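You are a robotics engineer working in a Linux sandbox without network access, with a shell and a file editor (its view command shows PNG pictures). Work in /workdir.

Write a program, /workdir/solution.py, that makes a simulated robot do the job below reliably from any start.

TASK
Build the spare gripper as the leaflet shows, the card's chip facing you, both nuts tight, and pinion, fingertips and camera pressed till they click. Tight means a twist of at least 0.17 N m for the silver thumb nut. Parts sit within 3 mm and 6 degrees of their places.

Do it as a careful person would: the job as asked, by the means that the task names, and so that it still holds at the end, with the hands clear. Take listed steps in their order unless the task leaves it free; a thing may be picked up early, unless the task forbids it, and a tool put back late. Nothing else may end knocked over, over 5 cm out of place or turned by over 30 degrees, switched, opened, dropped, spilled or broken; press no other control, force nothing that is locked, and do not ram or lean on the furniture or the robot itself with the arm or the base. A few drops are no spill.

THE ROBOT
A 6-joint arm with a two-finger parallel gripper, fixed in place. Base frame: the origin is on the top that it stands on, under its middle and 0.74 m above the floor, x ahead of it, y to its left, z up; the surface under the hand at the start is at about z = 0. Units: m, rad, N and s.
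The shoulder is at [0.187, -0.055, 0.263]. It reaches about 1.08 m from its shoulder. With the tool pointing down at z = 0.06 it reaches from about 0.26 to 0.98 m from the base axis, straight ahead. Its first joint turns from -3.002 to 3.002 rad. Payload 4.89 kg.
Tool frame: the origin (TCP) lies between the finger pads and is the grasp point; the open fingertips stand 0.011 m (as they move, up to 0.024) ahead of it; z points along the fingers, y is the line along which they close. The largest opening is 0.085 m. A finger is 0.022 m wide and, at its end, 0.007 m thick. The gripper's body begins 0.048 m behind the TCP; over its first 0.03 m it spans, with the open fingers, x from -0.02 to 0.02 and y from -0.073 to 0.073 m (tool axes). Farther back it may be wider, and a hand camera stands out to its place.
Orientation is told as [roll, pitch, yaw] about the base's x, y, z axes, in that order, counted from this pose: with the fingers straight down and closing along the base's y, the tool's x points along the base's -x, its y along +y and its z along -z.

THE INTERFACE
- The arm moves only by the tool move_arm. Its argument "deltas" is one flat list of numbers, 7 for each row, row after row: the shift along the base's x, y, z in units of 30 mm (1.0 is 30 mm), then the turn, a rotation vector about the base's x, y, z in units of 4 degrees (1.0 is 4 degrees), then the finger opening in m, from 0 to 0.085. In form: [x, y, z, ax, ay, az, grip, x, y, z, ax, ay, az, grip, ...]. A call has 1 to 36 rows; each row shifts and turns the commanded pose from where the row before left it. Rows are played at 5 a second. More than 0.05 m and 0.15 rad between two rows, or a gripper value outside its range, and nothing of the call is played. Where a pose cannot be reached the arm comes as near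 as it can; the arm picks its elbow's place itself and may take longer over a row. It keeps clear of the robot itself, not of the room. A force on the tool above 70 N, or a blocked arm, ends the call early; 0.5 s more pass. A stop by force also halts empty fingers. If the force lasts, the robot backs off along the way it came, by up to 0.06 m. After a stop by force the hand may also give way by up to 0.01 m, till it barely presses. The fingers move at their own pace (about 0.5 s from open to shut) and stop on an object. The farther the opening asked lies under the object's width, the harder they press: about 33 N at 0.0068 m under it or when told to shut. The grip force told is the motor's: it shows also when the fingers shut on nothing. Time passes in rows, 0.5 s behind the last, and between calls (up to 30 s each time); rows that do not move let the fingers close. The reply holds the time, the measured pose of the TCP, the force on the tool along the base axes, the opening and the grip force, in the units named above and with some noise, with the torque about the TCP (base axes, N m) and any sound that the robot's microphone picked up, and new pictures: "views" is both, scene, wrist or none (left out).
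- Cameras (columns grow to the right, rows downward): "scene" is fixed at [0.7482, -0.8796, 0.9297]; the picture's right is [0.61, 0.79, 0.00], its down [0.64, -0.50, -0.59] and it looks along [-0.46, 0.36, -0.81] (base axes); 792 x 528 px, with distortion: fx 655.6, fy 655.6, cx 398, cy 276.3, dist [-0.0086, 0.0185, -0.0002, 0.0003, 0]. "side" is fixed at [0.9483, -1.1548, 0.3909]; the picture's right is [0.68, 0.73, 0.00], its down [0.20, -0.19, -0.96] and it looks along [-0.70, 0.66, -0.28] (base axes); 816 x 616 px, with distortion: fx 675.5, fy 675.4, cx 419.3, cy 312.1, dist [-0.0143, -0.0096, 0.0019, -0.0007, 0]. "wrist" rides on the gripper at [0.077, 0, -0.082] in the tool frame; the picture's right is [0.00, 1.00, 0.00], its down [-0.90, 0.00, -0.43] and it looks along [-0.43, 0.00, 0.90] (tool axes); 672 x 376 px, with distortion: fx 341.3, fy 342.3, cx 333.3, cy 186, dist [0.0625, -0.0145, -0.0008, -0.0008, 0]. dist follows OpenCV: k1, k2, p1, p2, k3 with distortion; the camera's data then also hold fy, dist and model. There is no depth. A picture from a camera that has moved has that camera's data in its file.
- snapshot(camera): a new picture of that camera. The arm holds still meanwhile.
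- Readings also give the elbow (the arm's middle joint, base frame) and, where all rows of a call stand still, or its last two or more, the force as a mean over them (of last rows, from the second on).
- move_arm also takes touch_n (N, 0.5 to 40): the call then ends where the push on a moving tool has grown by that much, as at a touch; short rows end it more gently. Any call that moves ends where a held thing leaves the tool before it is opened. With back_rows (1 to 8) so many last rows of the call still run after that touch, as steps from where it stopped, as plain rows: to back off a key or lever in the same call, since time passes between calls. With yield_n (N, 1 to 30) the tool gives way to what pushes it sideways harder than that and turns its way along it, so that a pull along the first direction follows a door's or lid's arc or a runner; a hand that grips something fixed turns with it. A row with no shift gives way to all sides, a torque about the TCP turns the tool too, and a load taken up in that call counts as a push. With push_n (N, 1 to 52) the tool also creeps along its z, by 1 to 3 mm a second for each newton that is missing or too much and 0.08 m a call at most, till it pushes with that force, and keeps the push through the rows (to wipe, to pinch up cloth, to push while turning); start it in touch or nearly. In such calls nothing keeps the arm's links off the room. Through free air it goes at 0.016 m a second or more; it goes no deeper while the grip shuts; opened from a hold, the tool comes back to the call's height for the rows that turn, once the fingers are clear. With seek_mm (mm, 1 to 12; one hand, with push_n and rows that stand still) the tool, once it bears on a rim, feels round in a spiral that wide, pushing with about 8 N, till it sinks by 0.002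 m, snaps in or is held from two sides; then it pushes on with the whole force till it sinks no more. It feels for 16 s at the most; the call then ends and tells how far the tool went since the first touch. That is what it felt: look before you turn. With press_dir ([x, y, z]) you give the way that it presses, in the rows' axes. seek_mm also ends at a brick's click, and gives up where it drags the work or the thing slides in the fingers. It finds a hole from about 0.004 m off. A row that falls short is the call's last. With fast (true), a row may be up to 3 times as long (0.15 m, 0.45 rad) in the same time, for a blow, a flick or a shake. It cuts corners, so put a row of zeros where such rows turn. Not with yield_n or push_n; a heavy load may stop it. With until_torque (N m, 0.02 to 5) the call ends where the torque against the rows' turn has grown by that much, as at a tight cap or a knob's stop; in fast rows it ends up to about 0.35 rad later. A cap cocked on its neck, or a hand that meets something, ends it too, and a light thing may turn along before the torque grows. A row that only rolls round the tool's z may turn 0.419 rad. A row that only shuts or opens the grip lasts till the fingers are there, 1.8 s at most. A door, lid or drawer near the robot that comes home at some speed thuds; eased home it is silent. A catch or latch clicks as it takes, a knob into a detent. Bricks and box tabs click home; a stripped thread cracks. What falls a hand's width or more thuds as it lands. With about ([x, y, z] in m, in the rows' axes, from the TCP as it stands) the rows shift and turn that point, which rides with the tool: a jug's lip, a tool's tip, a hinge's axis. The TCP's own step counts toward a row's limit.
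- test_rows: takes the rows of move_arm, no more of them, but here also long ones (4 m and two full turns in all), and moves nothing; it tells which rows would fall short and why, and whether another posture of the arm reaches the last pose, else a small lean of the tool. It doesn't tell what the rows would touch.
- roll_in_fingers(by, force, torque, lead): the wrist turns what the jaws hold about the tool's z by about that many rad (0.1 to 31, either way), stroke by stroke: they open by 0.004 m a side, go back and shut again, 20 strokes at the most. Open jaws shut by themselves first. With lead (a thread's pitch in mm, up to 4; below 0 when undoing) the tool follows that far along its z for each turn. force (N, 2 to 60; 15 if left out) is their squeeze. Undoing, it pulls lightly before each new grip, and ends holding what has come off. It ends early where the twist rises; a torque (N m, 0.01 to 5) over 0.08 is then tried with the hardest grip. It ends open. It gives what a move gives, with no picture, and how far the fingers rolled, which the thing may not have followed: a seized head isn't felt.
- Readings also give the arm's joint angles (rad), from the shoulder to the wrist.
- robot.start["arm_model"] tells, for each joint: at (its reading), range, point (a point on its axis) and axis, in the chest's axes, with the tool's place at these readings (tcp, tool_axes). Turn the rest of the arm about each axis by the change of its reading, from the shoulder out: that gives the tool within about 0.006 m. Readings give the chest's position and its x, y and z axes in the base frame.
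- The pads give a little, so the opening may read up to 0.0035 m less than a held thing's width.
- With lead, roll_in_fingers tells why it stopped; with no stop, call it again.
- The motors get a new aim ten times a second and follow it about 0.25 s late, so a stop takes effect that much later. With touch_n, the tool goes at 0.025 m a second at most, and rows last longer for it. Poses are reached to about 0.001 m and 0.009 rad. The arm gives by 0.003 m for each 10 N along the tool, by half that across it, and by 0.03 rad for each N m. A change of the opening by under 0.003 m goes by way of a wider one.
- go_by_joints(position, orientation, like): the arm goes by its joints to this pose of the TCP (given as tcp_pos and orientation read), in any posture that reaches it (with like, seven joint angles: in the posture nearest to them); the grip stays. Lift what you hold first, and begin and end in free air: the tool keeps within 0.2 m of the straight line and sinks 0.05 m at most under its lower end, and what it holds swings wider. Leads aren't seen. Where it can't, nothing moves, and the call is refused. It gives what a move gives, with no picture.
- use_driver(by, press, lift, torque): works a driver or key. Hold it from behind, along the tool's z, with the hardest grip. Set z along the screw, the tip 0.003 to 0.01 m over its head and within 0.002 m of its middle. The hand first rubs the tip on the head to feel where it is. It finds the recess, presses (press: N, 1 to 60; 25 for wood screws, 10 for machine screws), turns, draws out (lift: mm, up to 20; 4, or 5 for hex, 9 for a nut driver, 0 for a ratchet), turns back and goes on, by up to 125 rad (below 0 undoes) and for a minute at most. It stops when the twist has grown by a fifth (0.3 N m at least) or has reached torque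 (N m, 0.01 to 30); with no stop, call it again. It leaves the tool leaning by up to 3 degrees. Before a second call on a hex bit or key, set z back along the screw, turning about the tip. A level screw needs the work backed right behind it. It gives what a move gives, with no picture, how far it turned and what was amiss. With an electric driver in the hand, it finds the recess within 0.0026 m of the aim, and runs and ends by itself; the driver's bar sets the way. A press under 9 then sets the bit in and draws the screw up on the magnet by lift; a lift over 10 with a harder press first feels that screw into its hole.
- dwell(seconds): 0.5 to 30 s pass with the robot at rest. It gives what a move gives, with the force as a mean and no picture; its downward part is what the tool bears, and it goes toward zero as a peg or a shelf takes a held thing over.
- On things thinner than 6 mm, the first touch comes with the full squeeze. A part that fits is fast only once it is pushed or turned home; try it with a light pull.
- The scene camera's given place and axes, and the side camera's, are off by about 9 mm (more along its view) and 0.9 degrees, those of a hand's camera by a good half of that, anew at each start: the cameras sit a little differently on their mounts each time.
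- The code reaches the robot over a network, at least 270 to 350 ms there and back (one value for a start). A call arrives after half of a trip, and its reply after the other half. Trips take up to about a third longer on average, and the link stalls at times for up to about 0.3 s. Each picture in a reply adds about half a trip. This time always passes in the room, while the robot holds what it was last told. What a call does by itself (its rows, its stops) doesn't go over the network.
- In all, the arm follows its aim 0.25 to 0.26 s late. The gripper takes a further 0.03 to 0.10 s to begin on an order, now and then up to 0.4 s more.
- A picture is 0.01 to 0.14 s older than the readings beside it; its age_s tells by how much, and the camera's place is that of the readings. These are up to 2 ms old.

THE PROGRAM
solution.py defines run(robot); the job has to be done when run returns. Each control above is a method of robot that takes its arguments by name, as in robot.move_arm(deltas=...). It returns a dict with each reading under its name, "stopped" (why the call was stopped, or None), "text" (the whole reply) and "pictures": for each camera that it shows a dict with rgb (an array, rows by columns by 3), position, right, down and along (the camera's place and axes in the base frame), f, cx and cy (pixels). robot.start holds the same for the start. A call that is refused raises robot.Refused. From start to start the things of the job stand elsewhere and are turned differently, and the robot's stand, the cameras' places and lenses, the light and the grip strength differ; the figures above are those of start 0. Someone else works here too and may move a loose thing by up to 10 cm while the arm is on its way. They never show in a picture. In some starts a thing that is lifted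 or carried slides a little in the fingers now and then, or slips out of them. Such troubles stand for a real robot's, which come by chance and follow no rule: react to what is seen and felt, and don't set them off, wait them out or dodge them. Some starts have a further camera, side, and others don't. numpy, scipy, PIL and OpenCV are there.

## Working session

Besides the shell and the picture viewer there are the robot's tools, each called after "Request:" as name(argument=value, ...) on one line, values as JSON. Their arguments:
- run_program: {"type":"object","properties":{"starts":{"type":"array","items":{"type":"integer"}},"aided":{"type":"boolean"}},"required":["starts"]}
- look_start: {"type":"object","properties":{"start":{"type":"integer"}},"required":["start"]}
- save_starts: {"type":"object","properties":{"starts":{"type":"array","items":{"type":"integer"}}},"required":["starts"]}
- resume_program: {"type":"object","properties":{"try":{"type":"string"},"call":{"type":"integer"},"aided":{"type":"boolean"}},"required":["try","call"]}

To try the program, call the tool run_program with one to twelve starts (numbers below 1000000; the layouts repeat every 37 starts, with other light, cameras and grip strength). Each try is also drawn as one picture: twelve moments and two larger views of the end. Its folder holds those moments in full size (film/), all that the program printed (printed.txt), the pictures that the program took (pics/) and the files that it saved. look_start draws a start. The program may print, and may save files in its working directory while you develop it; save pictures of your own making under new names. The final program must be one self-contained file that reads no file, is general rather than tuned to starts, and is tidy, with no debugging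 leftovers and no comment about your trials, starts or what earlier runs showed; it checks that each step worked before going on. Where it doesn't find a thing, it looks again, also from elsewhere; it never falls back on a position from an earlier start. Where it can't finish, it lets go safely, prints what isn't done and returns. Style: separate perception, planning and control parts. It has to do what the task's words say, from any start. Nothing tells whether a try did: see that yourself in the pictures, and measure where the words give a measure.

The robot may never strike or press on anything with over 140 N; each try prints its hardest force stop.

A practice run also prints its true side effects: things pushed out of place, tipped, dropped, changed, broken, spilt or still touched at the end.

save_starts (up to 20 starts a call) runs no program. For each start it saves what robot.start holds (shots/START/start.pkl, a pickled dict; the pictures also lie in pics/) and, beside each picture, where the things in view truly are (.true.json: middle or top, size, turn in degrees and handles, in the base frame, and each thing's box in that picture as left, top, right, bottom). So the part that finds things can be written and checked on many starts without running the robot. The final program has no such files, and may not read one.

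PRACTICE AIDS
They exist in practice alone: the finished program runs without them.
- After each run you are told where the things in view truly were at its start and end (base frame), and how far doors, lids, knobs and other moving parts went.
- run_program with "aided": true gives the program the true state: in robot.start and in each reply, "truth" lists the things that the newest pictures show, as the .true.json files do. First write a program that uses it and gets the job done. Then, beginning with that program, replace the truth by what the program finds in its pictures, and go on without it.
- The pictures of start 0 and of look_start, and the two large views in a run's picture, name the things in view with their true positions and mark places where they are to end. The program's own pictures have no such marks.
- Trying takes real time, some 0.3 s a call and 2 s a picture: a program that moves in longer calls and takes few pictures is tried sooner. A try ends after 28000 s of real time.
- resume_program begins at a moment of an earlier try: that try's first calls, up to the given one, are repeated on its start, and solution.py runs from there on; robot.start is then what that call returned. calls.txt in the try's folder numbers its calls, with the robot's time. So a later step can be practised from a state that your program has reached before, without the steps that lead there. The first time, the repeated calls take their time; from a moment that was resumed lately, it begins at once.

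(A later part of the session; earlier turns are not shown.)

```bash
cd /workdir; cat src/40_perception.py
```

```text
# ======================================================================================
# Perception: things are found by their colours and edges, then fitted to the edges
# ======================================================================================

# The logarithms of red over green and of blue over green, counted from the bench's colour.
HUES = {"red": (1.16, -0.11), "orange": (0.75, -1.0), "brass": (0.3, -1.1), "wood": (0.3, -0.6),
        "green": (-0.65, -0.58), "teal": (-0.96, -0.03), "blue": (-0.38, 0.65)}
DIRECTIONS = 8
ACROSS = np.array([(0, 1), (-1, 0)])  # turns a direction in a picture by a right angle
FIXED = 1e-7

# How far a fit may shift a thing along its pivot's axes, and turn it about them.
ON_A_SURFACE = (0.02, 0.02, FIXED, FIXED, FIXED, 0.3)
ANYHOW = (0.01, 0.01, 0.01, 0.3, 0.3, 0.3)
IN_A_SLOT = (1 * MM, 1 * MM, FIXED, 0.1, 0.01, 0.03)
ON_ITS_SEAT = (0.3 * MM, 0.3 * MM, 2 * MM, 0.01, 0.01, 0.02)
ON_ITS_RUNNER = (0.3 * MM, 5 * MM, 0.1 * MM, 0.003, 0.003, 0.005)
HELD_FAST = (0.3 * MM, 0.3 * MM, 0.3 * MM, 0.003, 0.003, 0.005)
BETWEEN_THE_PADS = (1 * MM, 0.3 * MM, 2 * MM, 0.005, 0.05, 0.005)
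CAMERA_PLAY = (0.006, 0.006, 0.006, 0.01, 0.01, 0.01)


class View:
    """A picture, its camera, and what rides in front of that camera."""

    def __init__(self, picture, riders=(), correction=np.eye(4)):
        self.told = np.eye(4)
        axes = np.array([picture["right"], picture["down"], picture["along"]], float).T
        self.told[:3, :3] = Rotation.from_matrix(axes).as_matrix()
        self.told[:3, 3] = picture["position"]
        self.camera = self.told @ correction
        self.focal = np.array([picture["f"], picture.get("fy", picture["f"])], float)
        self.centre = np.array([picture["cx"], picture["cy"]], float)
        self.distortion = np.array(picture.get("dist", np.zeros(5)), float)
        self.image = cv2.GaussianBlur(np.asarray(picture["rgb"], np.float32), (0, 0), 0.6)
        self.size = np.array(self.image.shape[1::-1])
        self.riders = list(riders)
        self.masks = {}

    @property
    def eye(self):
        return self.camera[:3, 3]

    def pixels_of(self, points, camera=None):
        local = apply(inverse(self.camera if camera is None else camera), points)
        depth = np.maximum(local[..., 2], 1e-3)
        x, y = local[..., 0] / depth, local[..., 1] / depth
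        k1, k2, p1, p2, k3 = self.distortion
        square = np.minimum(x * x + y * y, 2.0)
        radial = 1 + square * (k1 + square * (k2 + square * k3))
        bent = [x * radial + 2 * p1 * x * y + p2 * (square + 2 * x * x),
                y * radial + 2 * p2 * x * y + p1 * (square + 2 * y * y)]
        return np.stack(bent, -1) * self.focal + self.centre

    def points_at(self, pixels, height):
        """Where the pixels' rays meet a level plane."""
        matrix = np.array([[self.focal[0], 0, self.centre[0]], [0, self.focal[1], self.centre[1]], [0, 0, 1]])
        flat = cv2.undistortPoints(np.array(pixels, float).reshape(-1, 1, 2), matrix, self.distortion)[:, 0]
        rays = np.c_[flat, np.ones(len(flat))] @ self.camera[:3, :3].T
        return self.eye + rays * ((height - self.eye[2]) / np.minimum(rays[:, 2], -0.05))[:, None]

    def holds(self, pixels, border=4):
        return ((pixels > border) & (pixels < self.size - 1 - border)).all(-1)

    def read(self, chart, pixels):
        spots = np.clip(np.rint(pixels).astype(int), 0, self.size - 1)
        return chart[spots[..., 1], spots[..., 0]]

    def scale_at(self, point):
        """Pixels for each metre."""
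        return self.focal[0] / max((point - self.eye) @ self.camera[:3, 2], 0.05)

    def silhouette(self, things):
        mask = np.zeros(self.image.shape[:2], np.uint8)
        for thing in things:
            for solid in thing.kind.shape.solids:
                corners = apply(thing.frame, solid.corners)
                corners = corners[(corners - self.eye) @ self.camera[:3, 2] > 0.02]
                if len(corners) > 2:
                    outline = cv2.convexHull(np.rint(self.pixels_of(corners)).astype(np.int32))
                    cv2.fillConvexPoly(mask, outline, 1)
        return mask > 0

    @cached_property
    def riders_rim(self):
        mask = self.silhouette(self.riders)
        return grown(mask, 2) & grown(~mask, 2)

    @cached_property
    def gradients(self):
        return np.stack([cv2.Sobel(self.image, -1, *order, scale=1 / 8) for order in ((1, 0), (0, 1))], -1)

    @cached_property
    def steepness(self):
        return np.sqrt((self.gradients ** 2).sum((2, 3)) / 3)

    @cached_property
    def grain(self):
        return max(0.7, float(np.percentile(self.steepness, 30)))

    @cached_property
    def edge_charts(self):
        """For each direction, how much of an edge across that direction lies at or beside each pixel."""
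        rise = self.steepness - 0.8 * cv2.GaussianBlur(self.steepness, (0, 0), 2.0) - self.grain
        strength = np.maximum(rise, 0) / (abs(rise) + self.grain)
        charts = []
        for angle in np.arange(DIRECTIONS) * np.pi / DIRECTIONS:
            across = self.gradients @ np.float32([np.cos(angle), np.sin(angle)])
            share = (across ** 2).mean(2) / (self.steepness ** 2 + 1e-6)
            charts.append(cv2.dilate(strength * share ** 4, np.ones((3, 3), np.uint8)))
        return np.stack(charts)

    def edginess(self, pixels, normals):
        """From 0 to 1: how much of an edge across each normal lies at or beside each pixel."""
        spots = np.clip(np.rint(pixels).astype(int), 0, self.size - 1)
        return self.edge_charts[direction_of(normals), spots[..., 1], spots[..., 0]]

    @cached_property
    def smooth(self):
        return cv2.blur(self.steepness, (7, 7)) < 2.5 * self.grain

    @cached_property
    def tints(self):
        """For each pixel: red over green, blue over green and brightness, counted from the bench's."""
        plain = self.image[self.smooth]
        bench = np.median(plain[plain[:, 1] > 0.6 * np.percentile(plain[:, 1], 80)], axis=0)
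        ratio = np.log((self.image + 3) / (bench + 3))
        return np.stack([ratio[..., 0] - ratio[..., 1], ratio[..., 2] - ratio[..., 1], ratio.mean(2)], -1)

    def coloured(self, colour):
        if colour not in self.masks:
            self.masks[colour] = self._coloured(colour)
        return self.masks[colour]

    def _coloured(self, colour):
        hue, brightness = self.tints[..., :2], self.tints[..., 2]
        if colour in HUES:
            a, b = np.array(HUES[colour]) / np.dot(HUES[colour], HUES[colour])
            along = hue @ (a, b)
            return (along > 0.45) & (abs(hue @ (-b, a)) < 0.35 * along)
        grey = norm(hue) < 0.3
        if colour == "paper":
            warmth = cv2.blur(hue[..., 0] - hue[..., 1], (3, 3))
            return grey & (((warmth > 0.07) & (brightness > -0.2)) | (brightness > 0.35))
        return grey & {"dark": brightness < -0.4, "silver": brightness > -1.3, "white": brightness > 0.0}[colour]

    @cached_property
    def bench(self):
        """The pixels within the outline of the bench's top."""
        plain = self.smooth & (norm(self.tints[..., :2]) < 0.07) & (abs(self.tints[..., 2]) < 0.45)
        plain = cv2.morphologyEx(plain.astype(np.uint8), cv2.MORPH_OPEN, np.ones((9, 9), np.uint8))
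        mask = np.zeros_like(plain)
        if plain.any():
            cv2.fillConvexPoly(mask, cv2.convexHull(cv2.findNonZero(plain)), 1)
        return mask > 0


def grown(mask, pixels):
    size = 2 * int(pixels) + 1
    return cv2.dilate(mask.astype(np.uint8), np.ones((size, size), np.uint8)) > 0


def visible_edges(view, thing, others=()):
    """The thing's edges that the view should show: points in its frame, their pixels, and normals there."""
    shape = thing.kind.shape
    eye = apply(inverse(thing.frame), view.eye)
    points, tangents = shape.edges(eye)
    placed = apply(thing.frame, points)
    pixels = view.pixels_of(placed)
    along = view.pixels_of(apply(thing.frame, points + tangents * MM)) - pixels
    seen = view.holds(pixels) & (norm(along) > 0.25 * MM * view.scale_at(thing.middle))
    seen[seen] = ~shape.hides(points[seen], eye)
    sight = unit(thing.middle - view.eye)
    for other in list(others) + view.riders if seen.any() else ():
        toward = other.middle - view.eye
        if norm(toward - toward @ sight * sight) < other.kind.shape.radius + shape.radius:
            local = inverse(other.frame)
            margin = 1.0 * MM if other in view.riders else -0.15 * MM
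            seen[seen] = ~other.kind.shape.hides(apply(local, placed[seen]), apply(local, view.eye), margin)
    return points[seen], pixels[seen], unit(along[seen] @ ACROSS)


def nearest_edges(view, pixels, normals, reach):
    """How far along each normal the picture has its nearest clear edge, and how much that edge counts."""
    steps = np.arange(-reach - 1, reach + 1.01, 0.5)
    profiles = 0
    for aside in (-1, 0, 1):
        line = (pixels + aside * normals @ ACROSS)[:, None] + steps[:, None] * normals[:, None]
        profiles = profiles + cv2.remap(view.image, line.astype(np.float32), None, cv2.INTER_CUBIC,
                                        borderMode=cv2.BORDER_REPLICATE) / 3
    slopes = norm(profiles[:, 2:] - profiles[:, :-2]) / np.sqrt(3)
    before, here, after, steps = slopes[:, :-2], slopes[:, 1:-1], slopes[:, 2:], steps[2:-2]
    peaks = (here >= before) & (here > after) & (here > max(2.0, 1.5 * view.grain))
    merits = peaks * np.sqrt(here) * np.exp(-0.5 * (steps / (0.6 * reach)) ** 2)
    best = np.arange(len(pixels)), merits.argmax(1)
    bend = np.minimum(before[best] - 2 * here[best] + after[best], -1e-6)
    offsets = steps[best[1]] + 0.5 * np.clip(0.5 * (before[best] - after[best]) / bend, -0.5, 0.5)
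    return offsets, peaks[best] * here[best] / (here[best] + 5)


def common_shift(view, pixels, normals, reach):
    """Like nearest_edges, for edges that may all be far off by the same shift."""
    steps = np.arange(-reach, reach + 1)
    shifts = np.stack(np.meshgrid(steps, steps), -1).reshape(-1, 2)
    few = slice(None, None, 1 + len(pixels) // 250)
    marks = view.edginess(pixels[few] + shifts[:, None], normals[few]).mean(1)
    best = shifts[np.argmax(marks * (1 - 0.15 * norm(shifts) / reach))]
    return normals @ best, np.ones(len(pixels))


def edge_equations(view, thing, others, pivot, reach):
    """How far the thing's edges lie from the picture's, and how that goes with its pose and the camera's."""
    points, pixels, normals = visible_edges(view, thing, others)
    if len(points) < 8:
        return np.zeros((0, 12)), np.zeros(0), np.zeros(0)
    offsets, weights = (nearest_edges if reach < 10 else common_shift)(view, pixels, normals, reach)
    placed = apply(thing.frame, points)
    changes = [pose(change[:3], change[3:]) for change in np.eye(6) * 1e-5]
    moved = [view.pixels_of(apply(pivot @ change @ inverse(pivot), placed)) for change in changes]
    moved += [view.pixels_of(placed, view.camera @ change) for change in changes]
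    return ((np.array(moved) - pixels) * normals).sum(2).T / 1e-5, offsets, weights


def fit(thing, views, others=(), freedom=ON_A_SURFACE, pivot=None, reaches=(4, 3, 2, 1.5), camera_freedom=None):
    """The thing moved onto the views' edges, as far as it is free to shift and turn along the pivot's axes.

    With camera_freedom, the place of the views' camera on its mount is corrected as well.
    """
    stiffness = (0.4 / np.r_[freedom, camera_freedom or (FIXED,) * 6]) ** 2
    pivot = pose(thing.middle) if pivot is None else pivot
    others = thing.apart_from(others)
    total = np.zeros(12)
    for reach in reaches if views else ():
        equations = [edge_equations(view, thing, others, pivot, reach) for view in views]
        slopes, offsets, weights = map(np.concatenate, zip(*equations))
        step = np.zeros(12)
        for spread in reach * np.array([1, 0.5, 0.3, 0.2, 0.2, 0.2]):
            trust = weights ** 2 / (1 + ((offsets - slopes @ step) / spread) ** 2)
            step = np.linalg.solve(slopes.T @ (slopes * trust[:, None]) + np.diag(stiffness),
                                   slopes.T @ (trust * offsets) - stiffness * total)
        total += step
        moved = pivot @ pose(step[:3], step[3:6])
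        thing, pivot = thing.at(moved @ inverse(pivot) @ thing.frame), moved
        for view in views if camera_freedom else ():
            view.camera = view.camera @ pose(step[6:9], step[9:])
    return thing


def colour_share(view, kind, pixels, normals):
    """The share of these edge pixels beside which the view has the kind's colour."""
    beside = pixels + np.array([-2, 0, 2])[:, None, None] * normals
    return view.read(view.coloured(kind.colour), beside).any(0).sum() / max(1, len(pixels))


def edge_matches(view, thing, pixels, normals):
    """From 0 to 1 for each of these pixels of the thing's edges: how well the view bears out that edge."""
    offsets, weights = nearest_edges(view, pixels, normals, 3.0)
    near = np.exp(-0.5 * (offsets / max(0.8, 0.45 * MM * view.scale_at(thing.middle))) ** 2)
    return near * (view.edginess(pixels, normals) > 0.1) * (weights > 0)


def edge_marks(view, thing, others):
    """From 0 to 1 for each edge point that the view should show: how well it bears out that edge and the colour."""
    points, pixels, normals = visible_edges(view, thing, thing.apart_from(others))
    if len(points) < min(30, 0.15 * len(thing.kind.shape.edge_points)):
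        return np.zeros(0)
    return edge_matches(view, thing, pixels, normals) * min(1.0, colour_share(view, thing.kind, pixels, normals) / 0.6)


def support(thing, views, others=(), unseen=0.0):
    """The mean mark of the thing's edges, or the given value if the views can't show it."""
    marks = np.concatenate([edge_marks(view, thing, others) for view in views] + [[]])
    return float(marks.mean()) if len(marks) else unseen


def likeliest(guesses, views, others=()):
    """Of several poses of one thing, the one that accounts for the most edges and claims the fewest in vain."""
    return max(guesses, key=lambda guess: sum((edge_marks(view, guess, others) - 0.4).sum() for view in views))


def refit(part, views, others):
    """A loose part, fitted as freely as it can move where it is: flat on the bench, or leaning in a slot."""
    if part.kind not in SLOTS or slant_of(part.frame) > 20 * DEG:
        return fit(part, views, others)
    frames = [part.frame @ pose(turn=(lean * DEG, 0, 0)) for lean in (0, -5, 5)]
    return likeliest([fit(part.at(frame), views, others, IN_A_SLOT, frame) for frame in frames], views, others)


def direction_of(vectors):
    """The number of the edge chart for edges across these directions in a picture."""
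    return np.rint(np.arctan2(vectors[..., 1], vectors[..., 0]) * DIRECTIONS / np.pi).astype(int) % DIRECTIONS


@lru_cache(maxsize=None)
def sketch(shape, toward):
    """A few of the edges that are seen from a rough direction: their points, and points a step along them."""
    eye = shape.middle + 0.3 * unit(np.array(toward, float))
    points, tangents = shape.edges(eye)
    order = np.random.default_rng(0).permutation(len(points))[:300]
    order = order[norm(np.cross(tangents[order], unit(eye - points[order]))) > 0.3]
    order = order[~shape.hides(points[order], eye)][:80]
    return np.stack([points[order], points[order] + tangents[order] * MM])


@dataclass
class Zone:
    """A round patch of the bench."""
    middle: np.ndarray
    radius: float

    def holds(self, points):
        return norm(points[..., :2] - self.middle[:2]) < self.radius


def suggestions(view, kind, rest, zone, free, count):
    """Poses with the given rest, in the zone and at free pixels, where the view has the kind's colour and edges."""
    shape = kind.shape
    main = max((solid for solid in shape.solids if solid.colour == kind.colour),
               key=lambda solid: np.ptp(solid.corners[:, :2], axis=0).prod())
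    anchor = apply(rest, main.corners.mean(0))
    centred = shifted(rest, -anchor)
    scale = view.scale_at(view.points_at(view.centre, anchor[2])[0])
    seeds = free & grown(view.coloured(kind.colour), (8 if kind is CARD else 3) * MM * scale)
    if kind.colour in ("silver", "white"):
        seeds &= grown(view.steepness > 5 * view.grain, 7 * MM * scale)
    seeds = np.argwhere(seeds[::2, ::2])[:, ::-1] * 2
    seeds = seeds[zone.holds(view.points_at(seeds, anchor[2]))] if len(seeds) else seeds
    period = kind.period if abs(rest[2, 2]) > 0.99 else 2 * np.pi
    turn = min(12 * DEG, 3.0 / (scale * norm(apply(centred, shape.corners)[:, :2]).max()))
    yaws = np.linspace(0, period, int(period / turn) + 1, endpoint=False)
    turned = [upright(0, 0, 0, yaw) @ centred for yaw in yaws]
    border = 200
    charts = np.pad(view.edge_charts * grown(view.bench, 15), ((0, 0), (border, border), (border, border)))
    strides = np.array([1, charts.shape[2]])
    tiles = (seeds // 56) @ (1, 1000)
    found = []
    for tile in np.unique(tiles):
        spots = seeds[tiles == tile]
        middle = spots.mean(0)
        place = view.points_at(middle, anchor[2])[0]
        for yaw, frame in zip(yaws, turned):
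            toward = np.rint(5 * unit(view.eye - place) @ frame[:3, :3]).astype(int)
            pixels, further = view.pixels_of(apply(frame, sketch(shape, tuple(toward))) + place)
            offsets = np.clip(np.rint(pixels - middle).astype(int), -border, border) @ strides
            offsets += direction_of((further - pixels) @ ACROSS) * charts[0].size
            marks = charts.take(((spots + border) @ strides)[:, None] + offsets).mean(1)
            found += [(marks[i], spots[i], yaw) for i in np.argsort(-marks)[:3 if period else 60]]
    chosen = []
    for mark, spot, yaw in sorted(found, key=lambda entry: -entry[0]):
        if mark < 0.1 or len(chosen) == count:
            break
        if all(norm(spot - other) > 8 * MM * scale or abs(wrap(yaw - other_yaw, period or 1)) > 0.5
               for other, other_yaw in chosen):
            chosen.append((spot, yaw))
    return [Thing(kind, upright(*view.points_at(spot, anchor[2])[0], yaw) @ centred) for spot, yaw in chosen]


def overlap(first, second):
    """Whether two things would take up the same room."""
    distance = norm(first.middle - second.middle)
    if not 7 * MM < distance < first.kind.shape.radius + second.kind.shape.radius:
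        return distance <= 7 * MM
    for one, other in ((first, second), (second, first)):
        shape = one.kind.shape
        probes = np.vstack([shape.edge_points] + [solid.corners.mean(0) for solid in shape.solids])
        if other.distance(apply(one.frame, probes)).min() < -2 * MM:
            return True
    return False


def detect(kind, views, known, zone, count=1, rests=(np.eye(4),), least=0.5, askew=False):
    """Up to so many things of a kind, clear of the known ones; the surest first.

    They lie flat on the bench, unless they may be askew: then also on or against the known things.
    """
    rated = []
    for view in views:
        free = view.bench & ~view.silhouette(view.riders + ([] if askew else list(known)))
        for guess in (guess for rest in rests for guess in suggestions(view, kind, rest, zone, free, 2 * count + 2)):
            if any(norm(guess.middle - thing.middle) < 3 * MM and norm(turn_between(guess.frame, thing.frame)) < 0.2
                   for _, thing in rated):
                continue
            thing = fit(guess, [view], known, reaches=(4, 2))
            if support(thing, [view], known) > 0.7 * least:
                freedom, reaches = (ANYHOW, (8, 6, 4, 3, 2, 1.5)) if askew else (ON_A_SURFACE, (3, 2, 1.5))
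                thing = fit(thing, views, known, freedom, reaches=reaches)
                rated.append((support(thing, views, known), thing))
    left = [thing for mark, thing in sorted(rated, key=lambda entry: -entry[0])
            if mark > least and not any(overlap(thing, other) for other in known if other.kind is not LEAFLET)]
    found = []
    while left and len(found) < count:
        found.append(likeliest([thing for thing in left if overlap(thing, left[0])], views, known))
        left = [thing for thing in left[1:] if not overlap(thing, found[-1])]
    return found


def find_leaflet(views, housing):
    """A list of the leaflet, found by the line along which a large pale sheet meets the bench; or of none."""
    rim = []
    for view in views:
        outlines = cv2.findContours(view.coloured("paper").astype(np.uint8), cv2.RETR_EXTERNAL, cv2.CHAIN_APPROX_NONE)[0]
        for outline in outlines:
            pixels = outline[:, 0][view.holds(outline[:, 0])]
            if cv2.contourArea(cv2.convexHull(outline)) > 8000 and len(pixels):
                rim.append(view.points_at(pixels[::2], 0.0)[:, :2])
    if not rim:
        return []
    rim = np.vstack(rim) - housing.frame[:2, 3]
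    best = (0, None)
    for yaw in yaw_of(housing.frame) + np.arange(-60, 60, 0.5) * DEG:
        ahead, along = (rim @ upright(0, 0, 0, yaw)[:2, :2]).T
        counts, bounds = np.histogram(ahead, np.arange(-0.6, -0.05, 2 * MM))
        counts = counts[1:] + counts[:-1]
        front = np.flatnonzero(counts > 0.6 * counts.max())[-1:]
        if len(front) and counts[front[0]] > best[0]:
            edge = bounds[front[0] + 1]
            ends = np.percentile(along[abs(ahead - edge) < 2 * MM], (1, 99))
            best = (counts[front[0]], upright(*housing.frame[:3, 3], yaw) @ pose((edge, ends.mean(), 0)))
    return [fit(Thing(LEAFLET, best[1]), views, reaches=(6, 4, 3))] if best[0] > 60 else []


def filled_holder(holder, views, known):
    """The holder, the right way round, with the card and the bracket that stand in it."""
    ways = []
    for yaw in (0, np.pi):
        turned = fit(holder.at(holder.frame @ upright(0, 0, 0, yaw)), views, known)
        ways.append([turned] + [refit(in_slot(turned, kind), views, known + [turned]) for kind in SLOTS])
    return max(ways, key=lambda way: sum(support(thing, views, known + way) for thing in way))


def greenness(view, card, level, others):
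    """How green the view shows the card's middle at a level (mm) over its foot; nan if it is hidden there."""
    grid = itertools.product((-4, -2, 0, 2, 4), (0,), (level - 2.5, level, level + 2.5))
    points = apply(card.frame, np.array(list(grid)) * MM)
    pixels = view.pixels_of(points)
    seen = view.holds(pixels)
    for other in card.apart_from(others) + view.riders:
        local = inverse(other.frame)
        seen &= ~other.kind.shape.hides(apply(local, points), apply(local, view.eye), MM)
    return -np.median(view.read(view.tints, pixels[seen])[:, 0]) if seen.sum() > 4 else np.nan


def chip_is_opposite(card, views, others=()):
    """Whether the views show that the card's chip is on the other side than its pose has it."""
    votes = 0.0
    for view in views:
        middle, top = (greenness(view, card, level, others) for level in (23, 38))
        frontal = unit(apply(inverse(card.frame), view.eye) - CARD.shape.middle)[1]
        if np.isfinite(middle + top) and abs(frontal) > 0.3:
            votes += frontal if middle < 0.5 * top else -frontal
    return votes > 0


def righted(part, views, others):
    """A fallen part, with the end for its foot that the views bear out; the card's foot has the contacts."""
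    over = part.at(part.frame @ pose((0, 0, part.kind.shape.high[2]), (0, np.pi, 0)))
    if part.kind is TIP:
        return likeliest([fit(way, views, others, reaches=(2,)) for way in (part, over)], views, others)
    if part.kind is not CARD:
        return part
    if np.nansum([greenness(view, part, 5, others) - greenness(view, over, 5, others) for view in views]) > 0:
        part = over
    return part.at(part.frame @ upright(0, 0, 0, np.pi)) if chip_is_opposite(part, views, others) else part


def find_on_seat(goal, depth, views, others):
    """A part on its pin or in its socket, however far down it has gone."""
    guesses = [goal.at(raised(goal.frame, lift)) for lift in np.arange(0, depth + 4 * MM, 4 * MM)]
    return likeliest([fit(guess, views, others, ON_ITS_SEAT) for guess in guesses], views, others)


def slid_guesses(part, views, pivot, count):
    """The slides and swings about the pivot, in the plane of the pads, at which most views have the part's edges."""
    view = views[0]
    toward = np.rint(5 * unit(view.eye - part.middle) @ part.frame[:3, :3]).astype(int)
    points = apply(inverse(pivot) @ part.frame, sketch(part.kind.shape, tuple(toward)))
    slides = np.array(list(itertools.product(np.arange(-8, 8.1, 0.8), (0,), np.arange(-6, 18.1, 1.0)))) * MM
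    swings = np.arange(-20, 21, 2) * DEG
    marks = []
    for swing in swings:
        swung = apply(pose(turn=(0, swing, 0)), points)
        pixels, further = view.pixels_of(apply(pivot, swung[:, None] + slides[:, None]))
        edginess = np.median([other.edginess(pixels, (further - pixels) @ ACROSS) for other in views], axis=0)
        likelihoods = 1 - 0.004 * abs(swing) / DEG - 0.005 * norm(slides) / MM
        marks.append((edginess * ~view.read(view.riders_rim, pixels)).mean(1) * likelihoods)
    chosen = []
    for index in np.argsort(-np.ravel(marks))[:400]:
        moved = pose(slides[index % len(slides)], (0, swings[index // len(slides)], 0))
        if all(norm(apply(moved - other, points[0])).max() > 3 * MM for other in chosen):
            chosen.append(moved)
    return [pivot @ moved for moved in chosen[:count]]


def evidence_for(part, views):
    """The length of a held part's edges that most views bear out, the length they should show, and the colour share.

    Edges in line count once, and those along the jaws' outline not at all.
    """
    view = views[0]
    _, pixels, normals = visible_edges(view, part)
    own = ~view.read(view.riders_rim, pixels)
    if not own.any():
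        return 0.0, 1.0, 0.0
    pixels, normals, step = pixels[own], normals[own], part.kind.shape.spacing * view.scale_at(part.middle)
    lengths = 1 / np.maximum(0, 1 - cdist(pixels, pixels) / step).sum(1)
    matches = np.median([edge_matches(other, part, pixels, normals) for other in views], axis=0)
    return matches @ lengths, lengths.sum(), np.mean([colour_share(other, part.kind, pixels, normals) for other in views])


def find_slid(part, views, pivot):
    """A held part, if it has clearly slid or swung about the pivot between the pads. Else None.

    All is in the tool's frame, where the part stands still from view to view while its background shifts.
    """
    guesses = [fit(part, views, (), HELD_FAST, pivot, (2, 1.5))]
    guesses += [fit(part.at(moved @ inverse(pivot) @ part.frame), views, (), BETWEEN_THE_PADS, moved, (3, 2, 1.5))
                for moved in [pivot] + slid_guesses(part, views, pivot, 6)]
    borne_out, shown, colours = np.transpose([evidence_for(guess, views) for guess in guesses])
    sight = unit(part.middle - views[0].eye)
    doubts = np.array([0.01 * abs((guess.middle - part.middle) @ sight) / MM
                       + 0.006 * norm(turn_between(part.frame, guess.frame)) / DEG for guess in guesses])
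    merits = (borne_out - 0.4 * shown) / shown[0] - doubts - (colours < colours[0] - 0.25)
    best = np.argmax(merits)
    aside = norm(np.cross(unit(part.corners - views[0].eye), guesses[best].corners - part.corners)).max()
    is_clear = merits[best] > merits[0] + 0.08 and borne_out[best] > max(0.4 * shown[best], 1.1 * borne_out[0])
    return guesses[best] if is_clear and aside > 2 * MM else None
```

```bash
cd /workdir; cat src/50_planning.py
```

```text
# ======================================================================================
# Planning: the leaflet's steps, and what is known of the bench
# ======================================================================================

@dataclass(eq=False)
class Step:
    name: str
    kind: Kind
    place: tuple  # x, y, z (mm) and yaw (degrees) in the housing's frame
    depth: float  # how far (mm) the part goes down its pin or into its socket
    fixing: str = "sits"
    reach: float = 1.0  # how near (mm) to the part's foot the fingertips may go there
    side: str = None  # the rack that the part slides with
    base: str = None  # the step whose part carries this one, and would come out with it if it jammed


STEPS = [
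    Step("motor", MOTOR, (0, 0, 34, 0), 10, reach=11),
    Step("pinion", PINION, (0, 0, 63.5, 0), 7.5, "clicks", base="motor"),
    Step("left spacer", SPACER, (0, -30, 62, 0), 31),
    Step("right spacer", SPACER, (0, 30, 62, 0), 31),
    Step("back roller", ROLLER, (-32, -35, 62, 0), 10),
    Step("front roller", ROLLER, (32, 35, 62, 0), 10),
    Step("left end stop", STOP, (0, -87, 62, 0), 10),
    Step("right end stop", STOP, (0, 87, 62, 0), 10),
    Step("left rack", RACK, (5.5, -9.7, 62, 90), 12, side="left"),
    Step("right rack", RACK, (-5.5, 9.7, 62, -90), 12, side="right"),
    Step("cover", COVER, (0, 0, 74, 90), 19),
    Step("left nut", NUT, (0, -30, 82, 0), 11, "screws", reach=4),
    Step("right nut", NUT, (0, 30, 82, 0), 11, "screws", reach=4),
    Step("bracket", BRACKET, (56.2, 0, 34, 90), 18),
    Step("card", CARD, (-54, 0, 34, 90), 15, reach=18),
    Step("left finger", FINGER, (0, -61.6, 77, 90), 16, side="left"),
    Step("right finger", FINGER, (0, 61.6, 77, -90), 16, side="right"),
    Step("left fingertip", TIP, (0, -54.65, 136, 90), 14, "clicks", side="left", base="left finger"),
    Step("right fingertip", TIP, (0, 54.65, 136, 90), 14, "clicks", side="right", base="right finger"),
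    Step("camera", CAMERA, (56.2, 0, 97, 90), 10, "clicks", base="bracket"),
]
THREAD_LENGTH = 6 * MM  # a nut that is set on its stud stands this far above its seat
THREAD_PITCH_MM = 1.0
NUT_TORQUE = 0.25


@dataclass
class World:
    housing: Thing = None
    done: list = field(default_factory=list)  # the names of the finished steps
    slides: dict = field(default_factory=lambda: {"left": 0.0, "right": 0.0})  # each rack's way from its place
    loose: list = field(default_factory=list)
    leaflets: list = field(default_factory=list)

    def goal(self, step):
        """The step's part in its place, with its rack as it stands now."""
        x, y, z = np.array(step.place[:3]) * MM
        local = upright(x, y + self.slides.get(step.side, 0.0), z, step.place[3] * DEG)
        return Thing(step.kind, self.housing.frame @ local)

    def mounted(self, side=None):
        return [self.goal(step) for step in STEPS if step.name in self.done and side in (None, step.side)]

    @property
    def scenery(self):
        return [Thing(BASE_PLATE, np.eye(4))] + self.leaflets

    @property
    def things(self):
        return ([self.housing] if self.housing else []) + self.mounted() + self.loose + self.scenery

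    @property
    def ceiling(self):
        """A level well over all that stands on the bench, the leaflet aside."""
        return 0.02 + max([HOUSING.shape.high[2]] + [thing.corners[:, 2].max() for thing in self.mounted() + self.loose])

    def free_spot(self):
        """The roomiest place on the bench in front of the housing."""
        grid = itertools.product(np.arange(0.0, 0.17, 0.02), np.arange(-0.24, 0.25, 0.02), (0.01,))
        spots = apply(self.housing.frame, list(grid))
        room = np.min([thing.distance(spots) for thing in self.things], axis=0)
        return spots[np.argmax(np.minimum(room, 0.09) - 0.1 * abs(norm(spots[:, :2]) - 0.62)), :2]


# ======================================================================================
# Planning: poses that keep hand and arm clear
# ======================================================================================

HEADROOM = 0.012  # how far the hand and its load keep from what they pass
CARRY_LEVEL = 0.035  # parts are carried low, so that they don't fall far if they slip


class ArmModel:
    """The arm's joints, from the model that the robot gives."""

    GIRTHS = (0.095, 0.07, 0.06)  # the room that the forearm and the two wrist links need round their middle lines
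    REARMOST = -0.105  # the least x of those lines: the robot stands with its back to a wall

    def __init__(self, start):
        model = start["arm_model"]
        real = [i for i, axis in enumerate(model["axis"]) if any(axis)]
        self.rest = np.array(model["at"])[real]
        self.limits = np.array(model["range"])[real] + (0.1, -0.1)
        self.limits[2, 0] += 0.11  # the elbow stays bent
        self.points = np.array(model["point"])[real] + start["chest position"]
        self.axes = unit(np.array(model["axis"])[real])
        self.tool = pose(np.add(model["tcp"], start["chest position"]))
        self.tool[:3, :3] = Rotation.from_matrix(np.array(model["tool_axes"]).T).as_matrix()

    def joints_at(self, angles):
        """Points on the joints' axes, those axes, and the tool's pose."""
        moved, points, axes = np.eye(4), [], []
        for point, axis, change in zip(self.points, self.axes, angles - self.rest):
            points.append(apply(moved, point))
            axes.append(moved[:3, :3] @ axis)
            turn = pose(turn=axis * change)
            moved = moved @ shifted(turn, point - apply(turn, point))
        return np.array(points), np.array(axes), moved @ self.tool

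    def angles_for(self, tool):
        """The joint angles for a tool pose, in the posture of the start and whatever their limits; or None."""
        bearings = [np.arctan2(*(frame[:2, 3] - self.points[0, :2])[::-1]) for frame in (self.tool, tool)]
        angles = self.rest.copy()
        angles[0] += wrap(bearings[1] - bearings[0])
        angles[-1] += wrap(bearings[1] - bearings[0] - yaw_of(tool) + yaw_of(self.tool))
        for _ in range(20):
            points, axes, reached = self.joints_at(angles)
            error = np.r_[tool[:3, 3] - reached[:3, 3], turn_between(reached, tool)]
            if norm(error) < 1e-3:
                return np.r_[angles[:-1], wrap(angles[-1])]
            step = np.linalg.lstsq(np.c_[np.cross(axes, reached[:3, 3] - points), axes].T, error, rcond=None)[0]
            angles += step / max(1.0, abs(step).max() / 0.4)
        return None

    def solve(self, tool, things=()):
        """The joint angles for a tool pose. None if it is out of reach, or the arm would be too near the things."""
        angles = self.angles_for(tool)
        if angles is None or ((angles < self.limits[:, 0]) | (angles > self.limits[:, 1])).any():
            return None
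        joints = self.joints_at(angles)[0][2:]
        spine = np.vstack([np.linspace(start, end, 20) for start, end in zip(joints, joints[1:])])
        girths = np.repeat(self.GIRTHS, 20)
        for thing in things:
            shape = thing.kind.shape
            if norm(spine - thing.middle).min() < shape.radius + girths.max():
                gaps = cdist(spine, apply(thing.frame, shape.surface_points)).min(1) - girths
                if gaps.min() < 0 or thing.distance(spine).min() < girths.min():
                    return None
        return angles if spine[:, 2].min() > girths.min() and spine[:, 0].min() > self.REARMOST else None

    def spin(self, start, end):
        """The turn about the vertical that takes the hand from one pose to another within the wrist's range."""
        direct = wrap(yaw_of(end) - yaw_of(start))
        before, after = self.angles_for(start), self.angles_for(end)
        if before is None or after is None or abs(direct) + norm(end[:2, 3] - start[:2, 3]) < 0.05:
            return direct
        change = after - before
        return direct + 2 * np.pi * round((change[0] - change[-1] - direct) / (2 * np.pi))


def hand_at(tool, opening):
    return [Thing(jaws_at(round(opening / MM)), tool), Thing(PALM, tool)]


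def lowest(things):
    return min(thing.corners[:, 2].min() for thing in things)


def room_between(movers, things, enough):
    """The smallest gap between two groups of things, as far as it is under what is enough."""
    least = enough
    for pair in itertools.product(movers, things):
        if norm(pair[0].middle - pair[1].middle) > pair[0].kind.shape.radius + pair[1].kind.shape.radius + least:
            continue
        for one, other in (pair, pair[::-1]):
            shape = other.kind.shape
            points = apply(inverse(other.frame) @ one.frame, one.kind.shape.surface_points)
            near = ((points > shape.low - least) & (points < shape.high + least)).all(1)
            if near.any():
                least = min(least, float(shape.distance(points[near]).min()))
    return least


def lift_over(movers, things, margin):
    """How far one group of things must rise till nothing of another is over it, or within the margin of it."""
    lift = 0.0
    for mover, thing in itertools.product(movers, things):
        if norm((mover.middle - thing.middle)[:2]) < mover.kind.shape.radius + thing.kind.shape.radius + margin:
            for one, other, up in ((mover, thing, 1), (thing, mover, -1)):
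                points = apply(inverse(other.frame) @ one.frame, one.kind.shape.sparse_points)
                lift = max(lift, other.kind.shape.way_out(points, up * other.frame[2, :3], margin))
    return lift


def overhead(tool, movers, level, things=()):
    """The pose above the tool's at which the movers that ride with it are over a level, and well over the things."""
    return raised(tool, max(level - lowest(movers), lift_over(movers, things, HEADROOM)))


def blend(start, end, share, spin=0.0):
    """A pose on the straight way between two, turning by spin about the vertical."""
    rest = turn_between(start, upright(0, 0, 0, -spin) @ end)
    frame = upright(0, 0, 0, share * spin) @ pose(turn=share * rest) @ start
    frame[:3, 3] = start[:3, 3] + share * (end[:3, 3] - start[:3, 3])
    return frame


def course(stops, longest, softly=True):
    """The poses of a move through the stops, with short steps at its ends."""
    marks = np.cumsum([0] + [max(norm(end[:3, 3] - start[:3, 3]), 0.3 * norm(turn_between(start, end)), 1e-7)
                             for start, end in zip(stops, stops[1:])])
    poses, done = [], 0.0
    while done < marks[-1]:
        done += min(longest, 0.35 * done + 1.5 * MM, 0.5 * (marks[-1] - done) + (0.4 if softly else 4) * MM)
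        place = np.interp(done, marks, np.arange(len(marks)))
        leg = min(int(place), len(stops) - 2)
        poses.append(blend(stops[leg], stops[leg + 1], place - leg))
    return poses


def crossing(model, world, start, end, above):
    """The poses by which the hand goes from over one pose to over another. above(tool) tells how high it must be."""
    spin = model.spin(start, end)
    turn = abs(spin) + norm(turn_between(start, upright(0, 0, 0, -spin) @ end))
    shares = np.linspace(0, 1, 2 + int((norm(end[:2, 3] - start[:2, 3]) + 0.1 * turn) / HEADROOM))
    tools = [above(shifted(tool, (0, 0, -tool[2, 3]))) for share in shares for tool in [blend(start, end, share, spin)]]
    for i, tool in enumerate(tools):
        higher = (raised(tool, lift) for lift in np.arange(0, 0.2, 0.02))
        tools[i] = next((other for other in higher if model.solve(other, world.scenery) is not None), tool)
    needed = np.array([tool[2, 3] for tool in tools])
    needed[[0, -1]] = np.maximum(needed[[0, -1]], (start[2, 3], end[2, 3]))
    heights = (needed - 1.5 * HEADROOM * abs(np.subtract.outer(range(len(tools)), range(len(tools))))).max(1)
    heights = np.minimum(np.maximum.accumulate(heights), np.maximum.accumulate(heights[::-1])[::-1])
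    return [raised(tool, height - tool[2, 3]) for tool, height in zip(tools, heights)]


def viewpoints(model, mount, target, distance, angles, things):
    """Free tool poses, with the given yaws and leans, at which the wrist camera looks at a point."""
    for yaw, lean in angles:
        tool = tool_pose((0, 0, 0), yaw, lean)
        for further in (0.0, 0.04, 0.08):
            placed = shifted(tool, target - apply(tool @ mount, (0, 0, distance + further)))
            hand = hand_at(placed, WIDE_OPEN)
            if lowest(hand) > 0.03 and room_between(hand, things, 0.02) > 0.015:
                if model.solve(placed, things) is not None:
                    yield placed
                    break


# ======================================================================================
# Planning: grips, and ways to take a part from where it lies to where it should be
# ======================================================================================

WIDE_OPEN = 0.085
PAD_HALF_WIDTH = 11 * MM
PAD_ENGAGED = 19 * MM  # no more of the pads' length is used
MOST_LEAN = 61 * DEG
SET_DOWN_DROP = 6 * MM  # a part that is turned over may be let go this far above the bench
PUT_GAP = 2.5 * MM  # how far each finger opens to let go


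@dataclass
class Standard:
    """What is asked of a grip, and how closely it is looked for."""
    hold: float  # how far within the pads' rims the part must be
    gaps: tuple  # how far each open finger may stand from the part
    shortfalls: tuple  # how much (mm) less deep than possible the fingers may go
    choices: int  # how many grips from each direction are weighed


FIRM = Standard(3 * MM, (6 * MM, 3.5 * MM), (0, 3.5, 8), 10)
BARE = replace(FIRM, hold=0.7 * MM)
CRAMPED = Standard(1.2 * MM, (4 * MM, 2 * MM), tuple(np.arange(0, 17, 1.5)), 60)


@dataclass(eq=False)
class Grip:
    kind: Kind
    width: float
    tool: np.ndarray  # in the part's frame
    contact: np.ndarray  # the middle of what the pads touch, in the part's frame
    merit: float = 0.0

    def part_at(self, tool):
        return Thing(self.kind, tool @ inverse(self.tool))

    def pivot_at(self, tool):
        """The contact, with the tool's axes."""
        return tool @ pose(apply(inverse(self.tool), self.contact))

    def as_seen(self, tool, part):
        """The grip with the part seen so: the pads leave it free only to slide and swing in their plane."""
        planned, seen = inverse(self.tool), inverse(tool) @ part.frame
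        frame = pose(turn=turn_between(planned, seen) * (0, 1, 0)) @ planned
        frame = shifted(frame, (apply(seen, self.contact) - apply(frame, self.contact)) * (1, 0, 1))
        return replace(self, tool=inverse(frame))

    def turned_round(self):
        half = upright(0, 0, 0, np.pi)
        return replace(self, tool=half @ self.tool, contact=apply(half, self.contact))


@dataclass(eq=False)
class Pinch:
    """Two opposite sides of a part that the pads can hold (in mm and degrees)."""
    kind: Kind
    width: float
    breadth: float  # 0 for a round side
    heights: tuple
    yaw: float = 0  # the pads close along the part's y, turned by this
    middle: tuple = (0, 0)
    on_a_shoulder: bool = False  # the part is wider below these sides
    merit: float = 0.0

    @cached_property
    def patch(self):
        """Points midway between the two sides."""
        across = np.linspace(-0.5, 0.5, 1 + 2 * round(self.breadth / 2)) * self.breadth
        grid = itertools.product(across, (0,), np.linspace(*self.heights, 24))
        return apply(upright(*self.middle, 0, self.yaw * DEG), list(grid)) * MM

    def attitudes(self):
        """The tool's axes, in the part's frame, for pads that come from all round."""
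        flips = (0, 180) if self.kind.period > np.pi else (0,)
        leans = range(-70, 71, 10) if self.on_a_shoulder else range(-180, 180, 10)
        return [tool_pose((0, 0, 0), (self.yaw + flip) * DEG, lean * DEG) for flip in flips for lean in leans]

    def grips(self, attitude, floors, standard):
        """Grips with these axes whose fingertips stay above the floors (planes in the part's frame)."""
        axes, middle, width = attitude[:3, :3], self.patch.mean(0), self.width * MM
        across, _, along = ((self.patch - middle) @ axes).T
        floors = np.array(floors + [(0, 0, 1, -(self.heights[0] + 1) * MM)] * self.on_a_shoulder)
        rim = np.array(list(itertools.product((-PAD_HALF_WIDTH, PAD_HALF_WIDTH), (-1, 1), (0,))))
        rim[:, 1] *= width / 2 + 10 * MM
        for aside in np.array([0, -3, 3, -6, 6, -10, 10, -15, 15]) * MM:
            inside = PAD_HALF_WIDTH - abs(across - aside)
            if inside.max() < standard.hold:
                continue
            heights = (middle + (rim + (aside, 0, 0)) @ axes.T) @ floors[:, :3].T + floors[:, 3]
            deepest = min(along[inside > 0].min() + PAD_ENGAGED, (heights / -(floors[:, :3] @ axes[:, 2])).min())
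            for tip in deepest - np.array(standard.shortfalls) * MM:
                holds = np.minimum(inside, tip - along)
                if holds.max() >= standard.hold:
                    tool = shifted(attitude, middle + axes @ (aside, 0, tip - fingertip_lead(width)))
                    merit = self.merit + (holds.max() - 0.3 * abs(aside) - 0.4 * (deepest - tip)) / (10 * MM)
                    yield Grip(self.kind, width, tool, self.patch[holds > 0].mean(0), merit)


PINCHES = [
    Pinch(MOTOR, 24.6, 0, (0, 27.5)),
    Pinch(PINION, 23.5, 0, (0, 8.9)),
    Pinch(SPACER, 13.7, 0, (0, 11.4)),
    Pinch(ROLLER, 15.6, 0, (0, 8.3)),
    Pinch(STOP, 13.85, 0, (0, 13.2)),
    Pinch(RACK, 11.6, 11.3, (14.6, 30.6), 90, (-56.9, 5.5), on_a_shoulder=True),
    Pinch(RACK, 34.4, 19.85, (0, 14.6), 0, (-57, -0.2), merit=-0.4),
    Pinch(RACK, 9.65, 30, (0, 9.6), 0, (-8, -12.6), merit=-0.6),
    Pinch(COVER, 55.7, 60, (0, 7.7)),
    Pinch(NUT, 23.9, 0, (6.6, 16.8)),
    Pinch(BRACKET, 17, 27.5, (59.2, 63.4)),
    Pinch(BRACKET, 27.5, 17, (59.2, 63.4), 90, merit=-0.3),
    Pinch(BRACKET, 7.8, 19.7, (25, 58), merit=-1.2),
    Pinch(BRACKET, 19.7, 7.8, (25, 58), 90, merit=-1.2),
    Pinch(CARD, 35.8, 1.6, (0, 45.7), 90),
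    Pinch(FINGER, 19.5, 16, (35, 59.35), 0, (5, 0)),
    Pinch(FINGER, 7.6, 13.4, (59.35, 72.6), 90, (6.95, 0), on_a_shoulder=True, merit=-0.1),
    Pinch(TIP, 15.7, 21.9, (0, 23.15), 90),
    Pinch(TIP, 21.9, 15.7, (0, 23.15), merit=-0.1),
    Pinch(CAMERA, 23.4, 40.3, (0, 27)),
    Pinch(CAMERA, 41.6, 23.4, (10.6, 27), 90, merit=-0.3),
]


def symmetries(kind, round_step=15 * DEG):
    """The turns that leave a thing as it was."""
    turns = [upright(0, 0, 0, yaw) for yaw in np.arange(0, 2 * np.pi - 0.01, kind.period or round_step)]
    over = pose((0, 0, kind.shape.high[2]), (np.pi, 0, 0))
    return turns + [turn @ over for turn in turns if kind.reversible]


@dataclass(eq=False)
class Site:
    """Where a part lies or is to be put: the poses that count as the same, and how low the fingertips may go."""
    part: Thing
    frames: np.ndarray
    floor: float
    step: Step = None  # the step whose place this is

    def frames_for(self, attitude):
        """The poses at which a tool with these axes in the part's frame comes from above and closes level."""
        tools = self.frames @ attitude
        rolls = np.where(-tools[:, 2, 2] > np.cos(MOST_LEAN), abs(tools[:, 2, 1]), 1.0)
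        return list(self.frames[rolls < min(rolls.min() + 0.02, 0.45)])

    def floor_in(self, frame):
        return frame[2] - (0, 0, 0, self.floor)


def site_of(part):
    thickness = np.ptp(part.corners[:, 2])
    floor = max(0.0, lowest([part])) + min(MM, 0.2 * thickness - MM)
    return Site(part, part.frame @ np.array(symmetries(part.kind)), floor)


def targets(world, step):
    """Where a part for the step may be put: its place, else a free spot, as nearly upright as can be."""
    kind, goal = step.kind, world.goal(step)
    yield Site(goal, goal.frame @ np.array(symmetries(kind)), goal.frame[2, 3] + step.reach * MM, step)
    for rest in sorted(kind.rests, key=slant_of)[0 if kind.stands else 1:]:
        centred = shifted(rest, (0, 0, SET_DOWN_DROP) - apply(rest, kind.shape.middle) * (1, 1, 0))
        spot = world.free_spot()
        frames = np.array([upright(*spot, 0, yaw) @ centred @ turn
                           for yaw in np.arange(0, 360, 30) * DEG for turn in symmetries(kind, np.pi)])
        yield Site(Thing(kind, frames[0]), frames, 2 * MM)


@dataclass(eq=False)
class Stance:
    """The hand at a part, before it closes or after it has opened."""
    site: Site
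    part: Thing
    grip: Grip
    opening: float
    merit: float

    @property
    def tool(self):
        return self.part.frame @ self.grip.tool


BEST_STANCE = 0.5


def reachable(model, world, site, grip):
    """The site's poses at which the arm can come down with this grip, each with a merit for the wrist's slack."""
    things, ceiling = world.things, world.ceiling
    for frame in site.frames_for(grip.tool):
        tool = frame @ grip.tool
        angles = model.solve(tool, things)
        high = overhead(tool, hand_at(tool, grip.width), ceiling)
        if angles is not None and model.solve(high, world.scenery) is not None:
            yield frame, -0.02 * angles[-1] ** 2


def stances(world, site, frames, grip, gaps):
    """The ways to put the hand round the part at these poses without touching anything, the best first."""
    others = site.part.apart_from(world.things)
    enough = gaps[0] + 2 * MM
    found = []
    for (frame, slack), gap in itertools.product(frames, gaps):
        tool, opening = frame @ grip.tool, grip.width + 2 * gap
        jaws, palm = hand_at(tool, opening)
        if lowest([jaws]) < -MM or lowest([palm]) < 5 * MM:
            continue
        room = room_between([jaws, palm], others, min(enough, gap + 2 * MM))
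        part = site.part.at(frame)
        if room > 0.3 * MM and lift_over([jaws, palm], others + [part], 0.0) == 0:
            found.append(Stance(site, part, grip, opening, BEST_STANCE * np.sqrt(room / enough) + slack))
    return sorted(found, key=lambda stance: -stance.merit)


def best_first(entries):
    """Yields results by merit. An entry is (merit, result), or (highest merit, function giving more entries)."""
    queue, order = [], itertools.count()
    while True:
        for merit, item in entries:
            heapq.heappush(queue, (-merit, next(order), item))
        if not queue:
            return
        item = heapq.heappop(queue)[2]
        entries = item() if callable(item) else ()
        if not callable(item):
            yield item


def transfers(model, world, parts, target, standard):
    """Stances for picking up one of the parts so that it can be put at the target, the best first."""
    def with_grip(source, picks, puts, grip, merit):
        if room_between(hand_at(grip.tool, grip.width + 3 * MM), [Thing(grip.kind, np.eye(4))], MM) < 0.3 * MM:
            return []
        picks = stances(world, source, picks, grip, standard.gaps)[:4]
        puts = stances(world, target, puts, grip, (PUT_GAP,))[:1] if picks else []
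        return [(merit + put.merit + pick.merit, pick) for put in puts for pick in picks]

    def with_attitude(source, grips, cost):
        picks = list(reachable(model, world, source, grips[0]))
        puts = list(reachable(model, world, target, grips[0])) if picks else []
        if not puts:
            return []
        best = 2 * BEST_STANCE + sum(max(slack for _, slack in frames) for frames in (picks, puts))
        return [(grip.merit - cost + best, partial(with_grip, source, picks, puts, grip, grip.merit - cost))
                for grip in grips[:standard.choices]]

    entries = []
    for source, pinch in itertools.product(map(site_of, parts), PINCHES):
        for attitude in pinch.attitudes() if pinch.kind is source.part.kind else ():
            ends = [(site, frame) for site in (source, target) for frame in site.frames_for(attitude)[:1]]
            floors = [site.floor_in(frame) for site, frame in ends]
            grips = list(pinch.grips(attitude, floors, standard)) if len(ends) == 2 else []
            if grips:
                grips.sort(key=lambda grip: -grip.merit)
                leans = np.array([lean_of(frame @ attitude) for _, frame in ends])
                cost = (leans + leans ** 2).sum()
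                entries.append((grips[0].merit - cost + 2 * BEST_STANCE, partial(with_attitude, source, grips, cost)))
    return best_first(entries)


def picks_for(model, world, step):
    """Stances for picking up a part for the step: straight for its place if that can be, else for a free spot."""
    parts = [thing for thing in world.loose if thing.kind is step.kind]
    for standard in (FIRM, BARE, CRAMPED) if step.kind.stands else (BARE, CRAMPED):
        for target in targets(world, step):
            yield from transfers(model, world, parts, target, standard)


def puts_for(model, world, sites, grip):
    """Stances for putting a held part down at the first of the sites that allows it."""
    for site in sites:
        yield from stances(world, site, list(reachable(model, world, site, grip)), grip, (PUT_GAP,))[:4]
```

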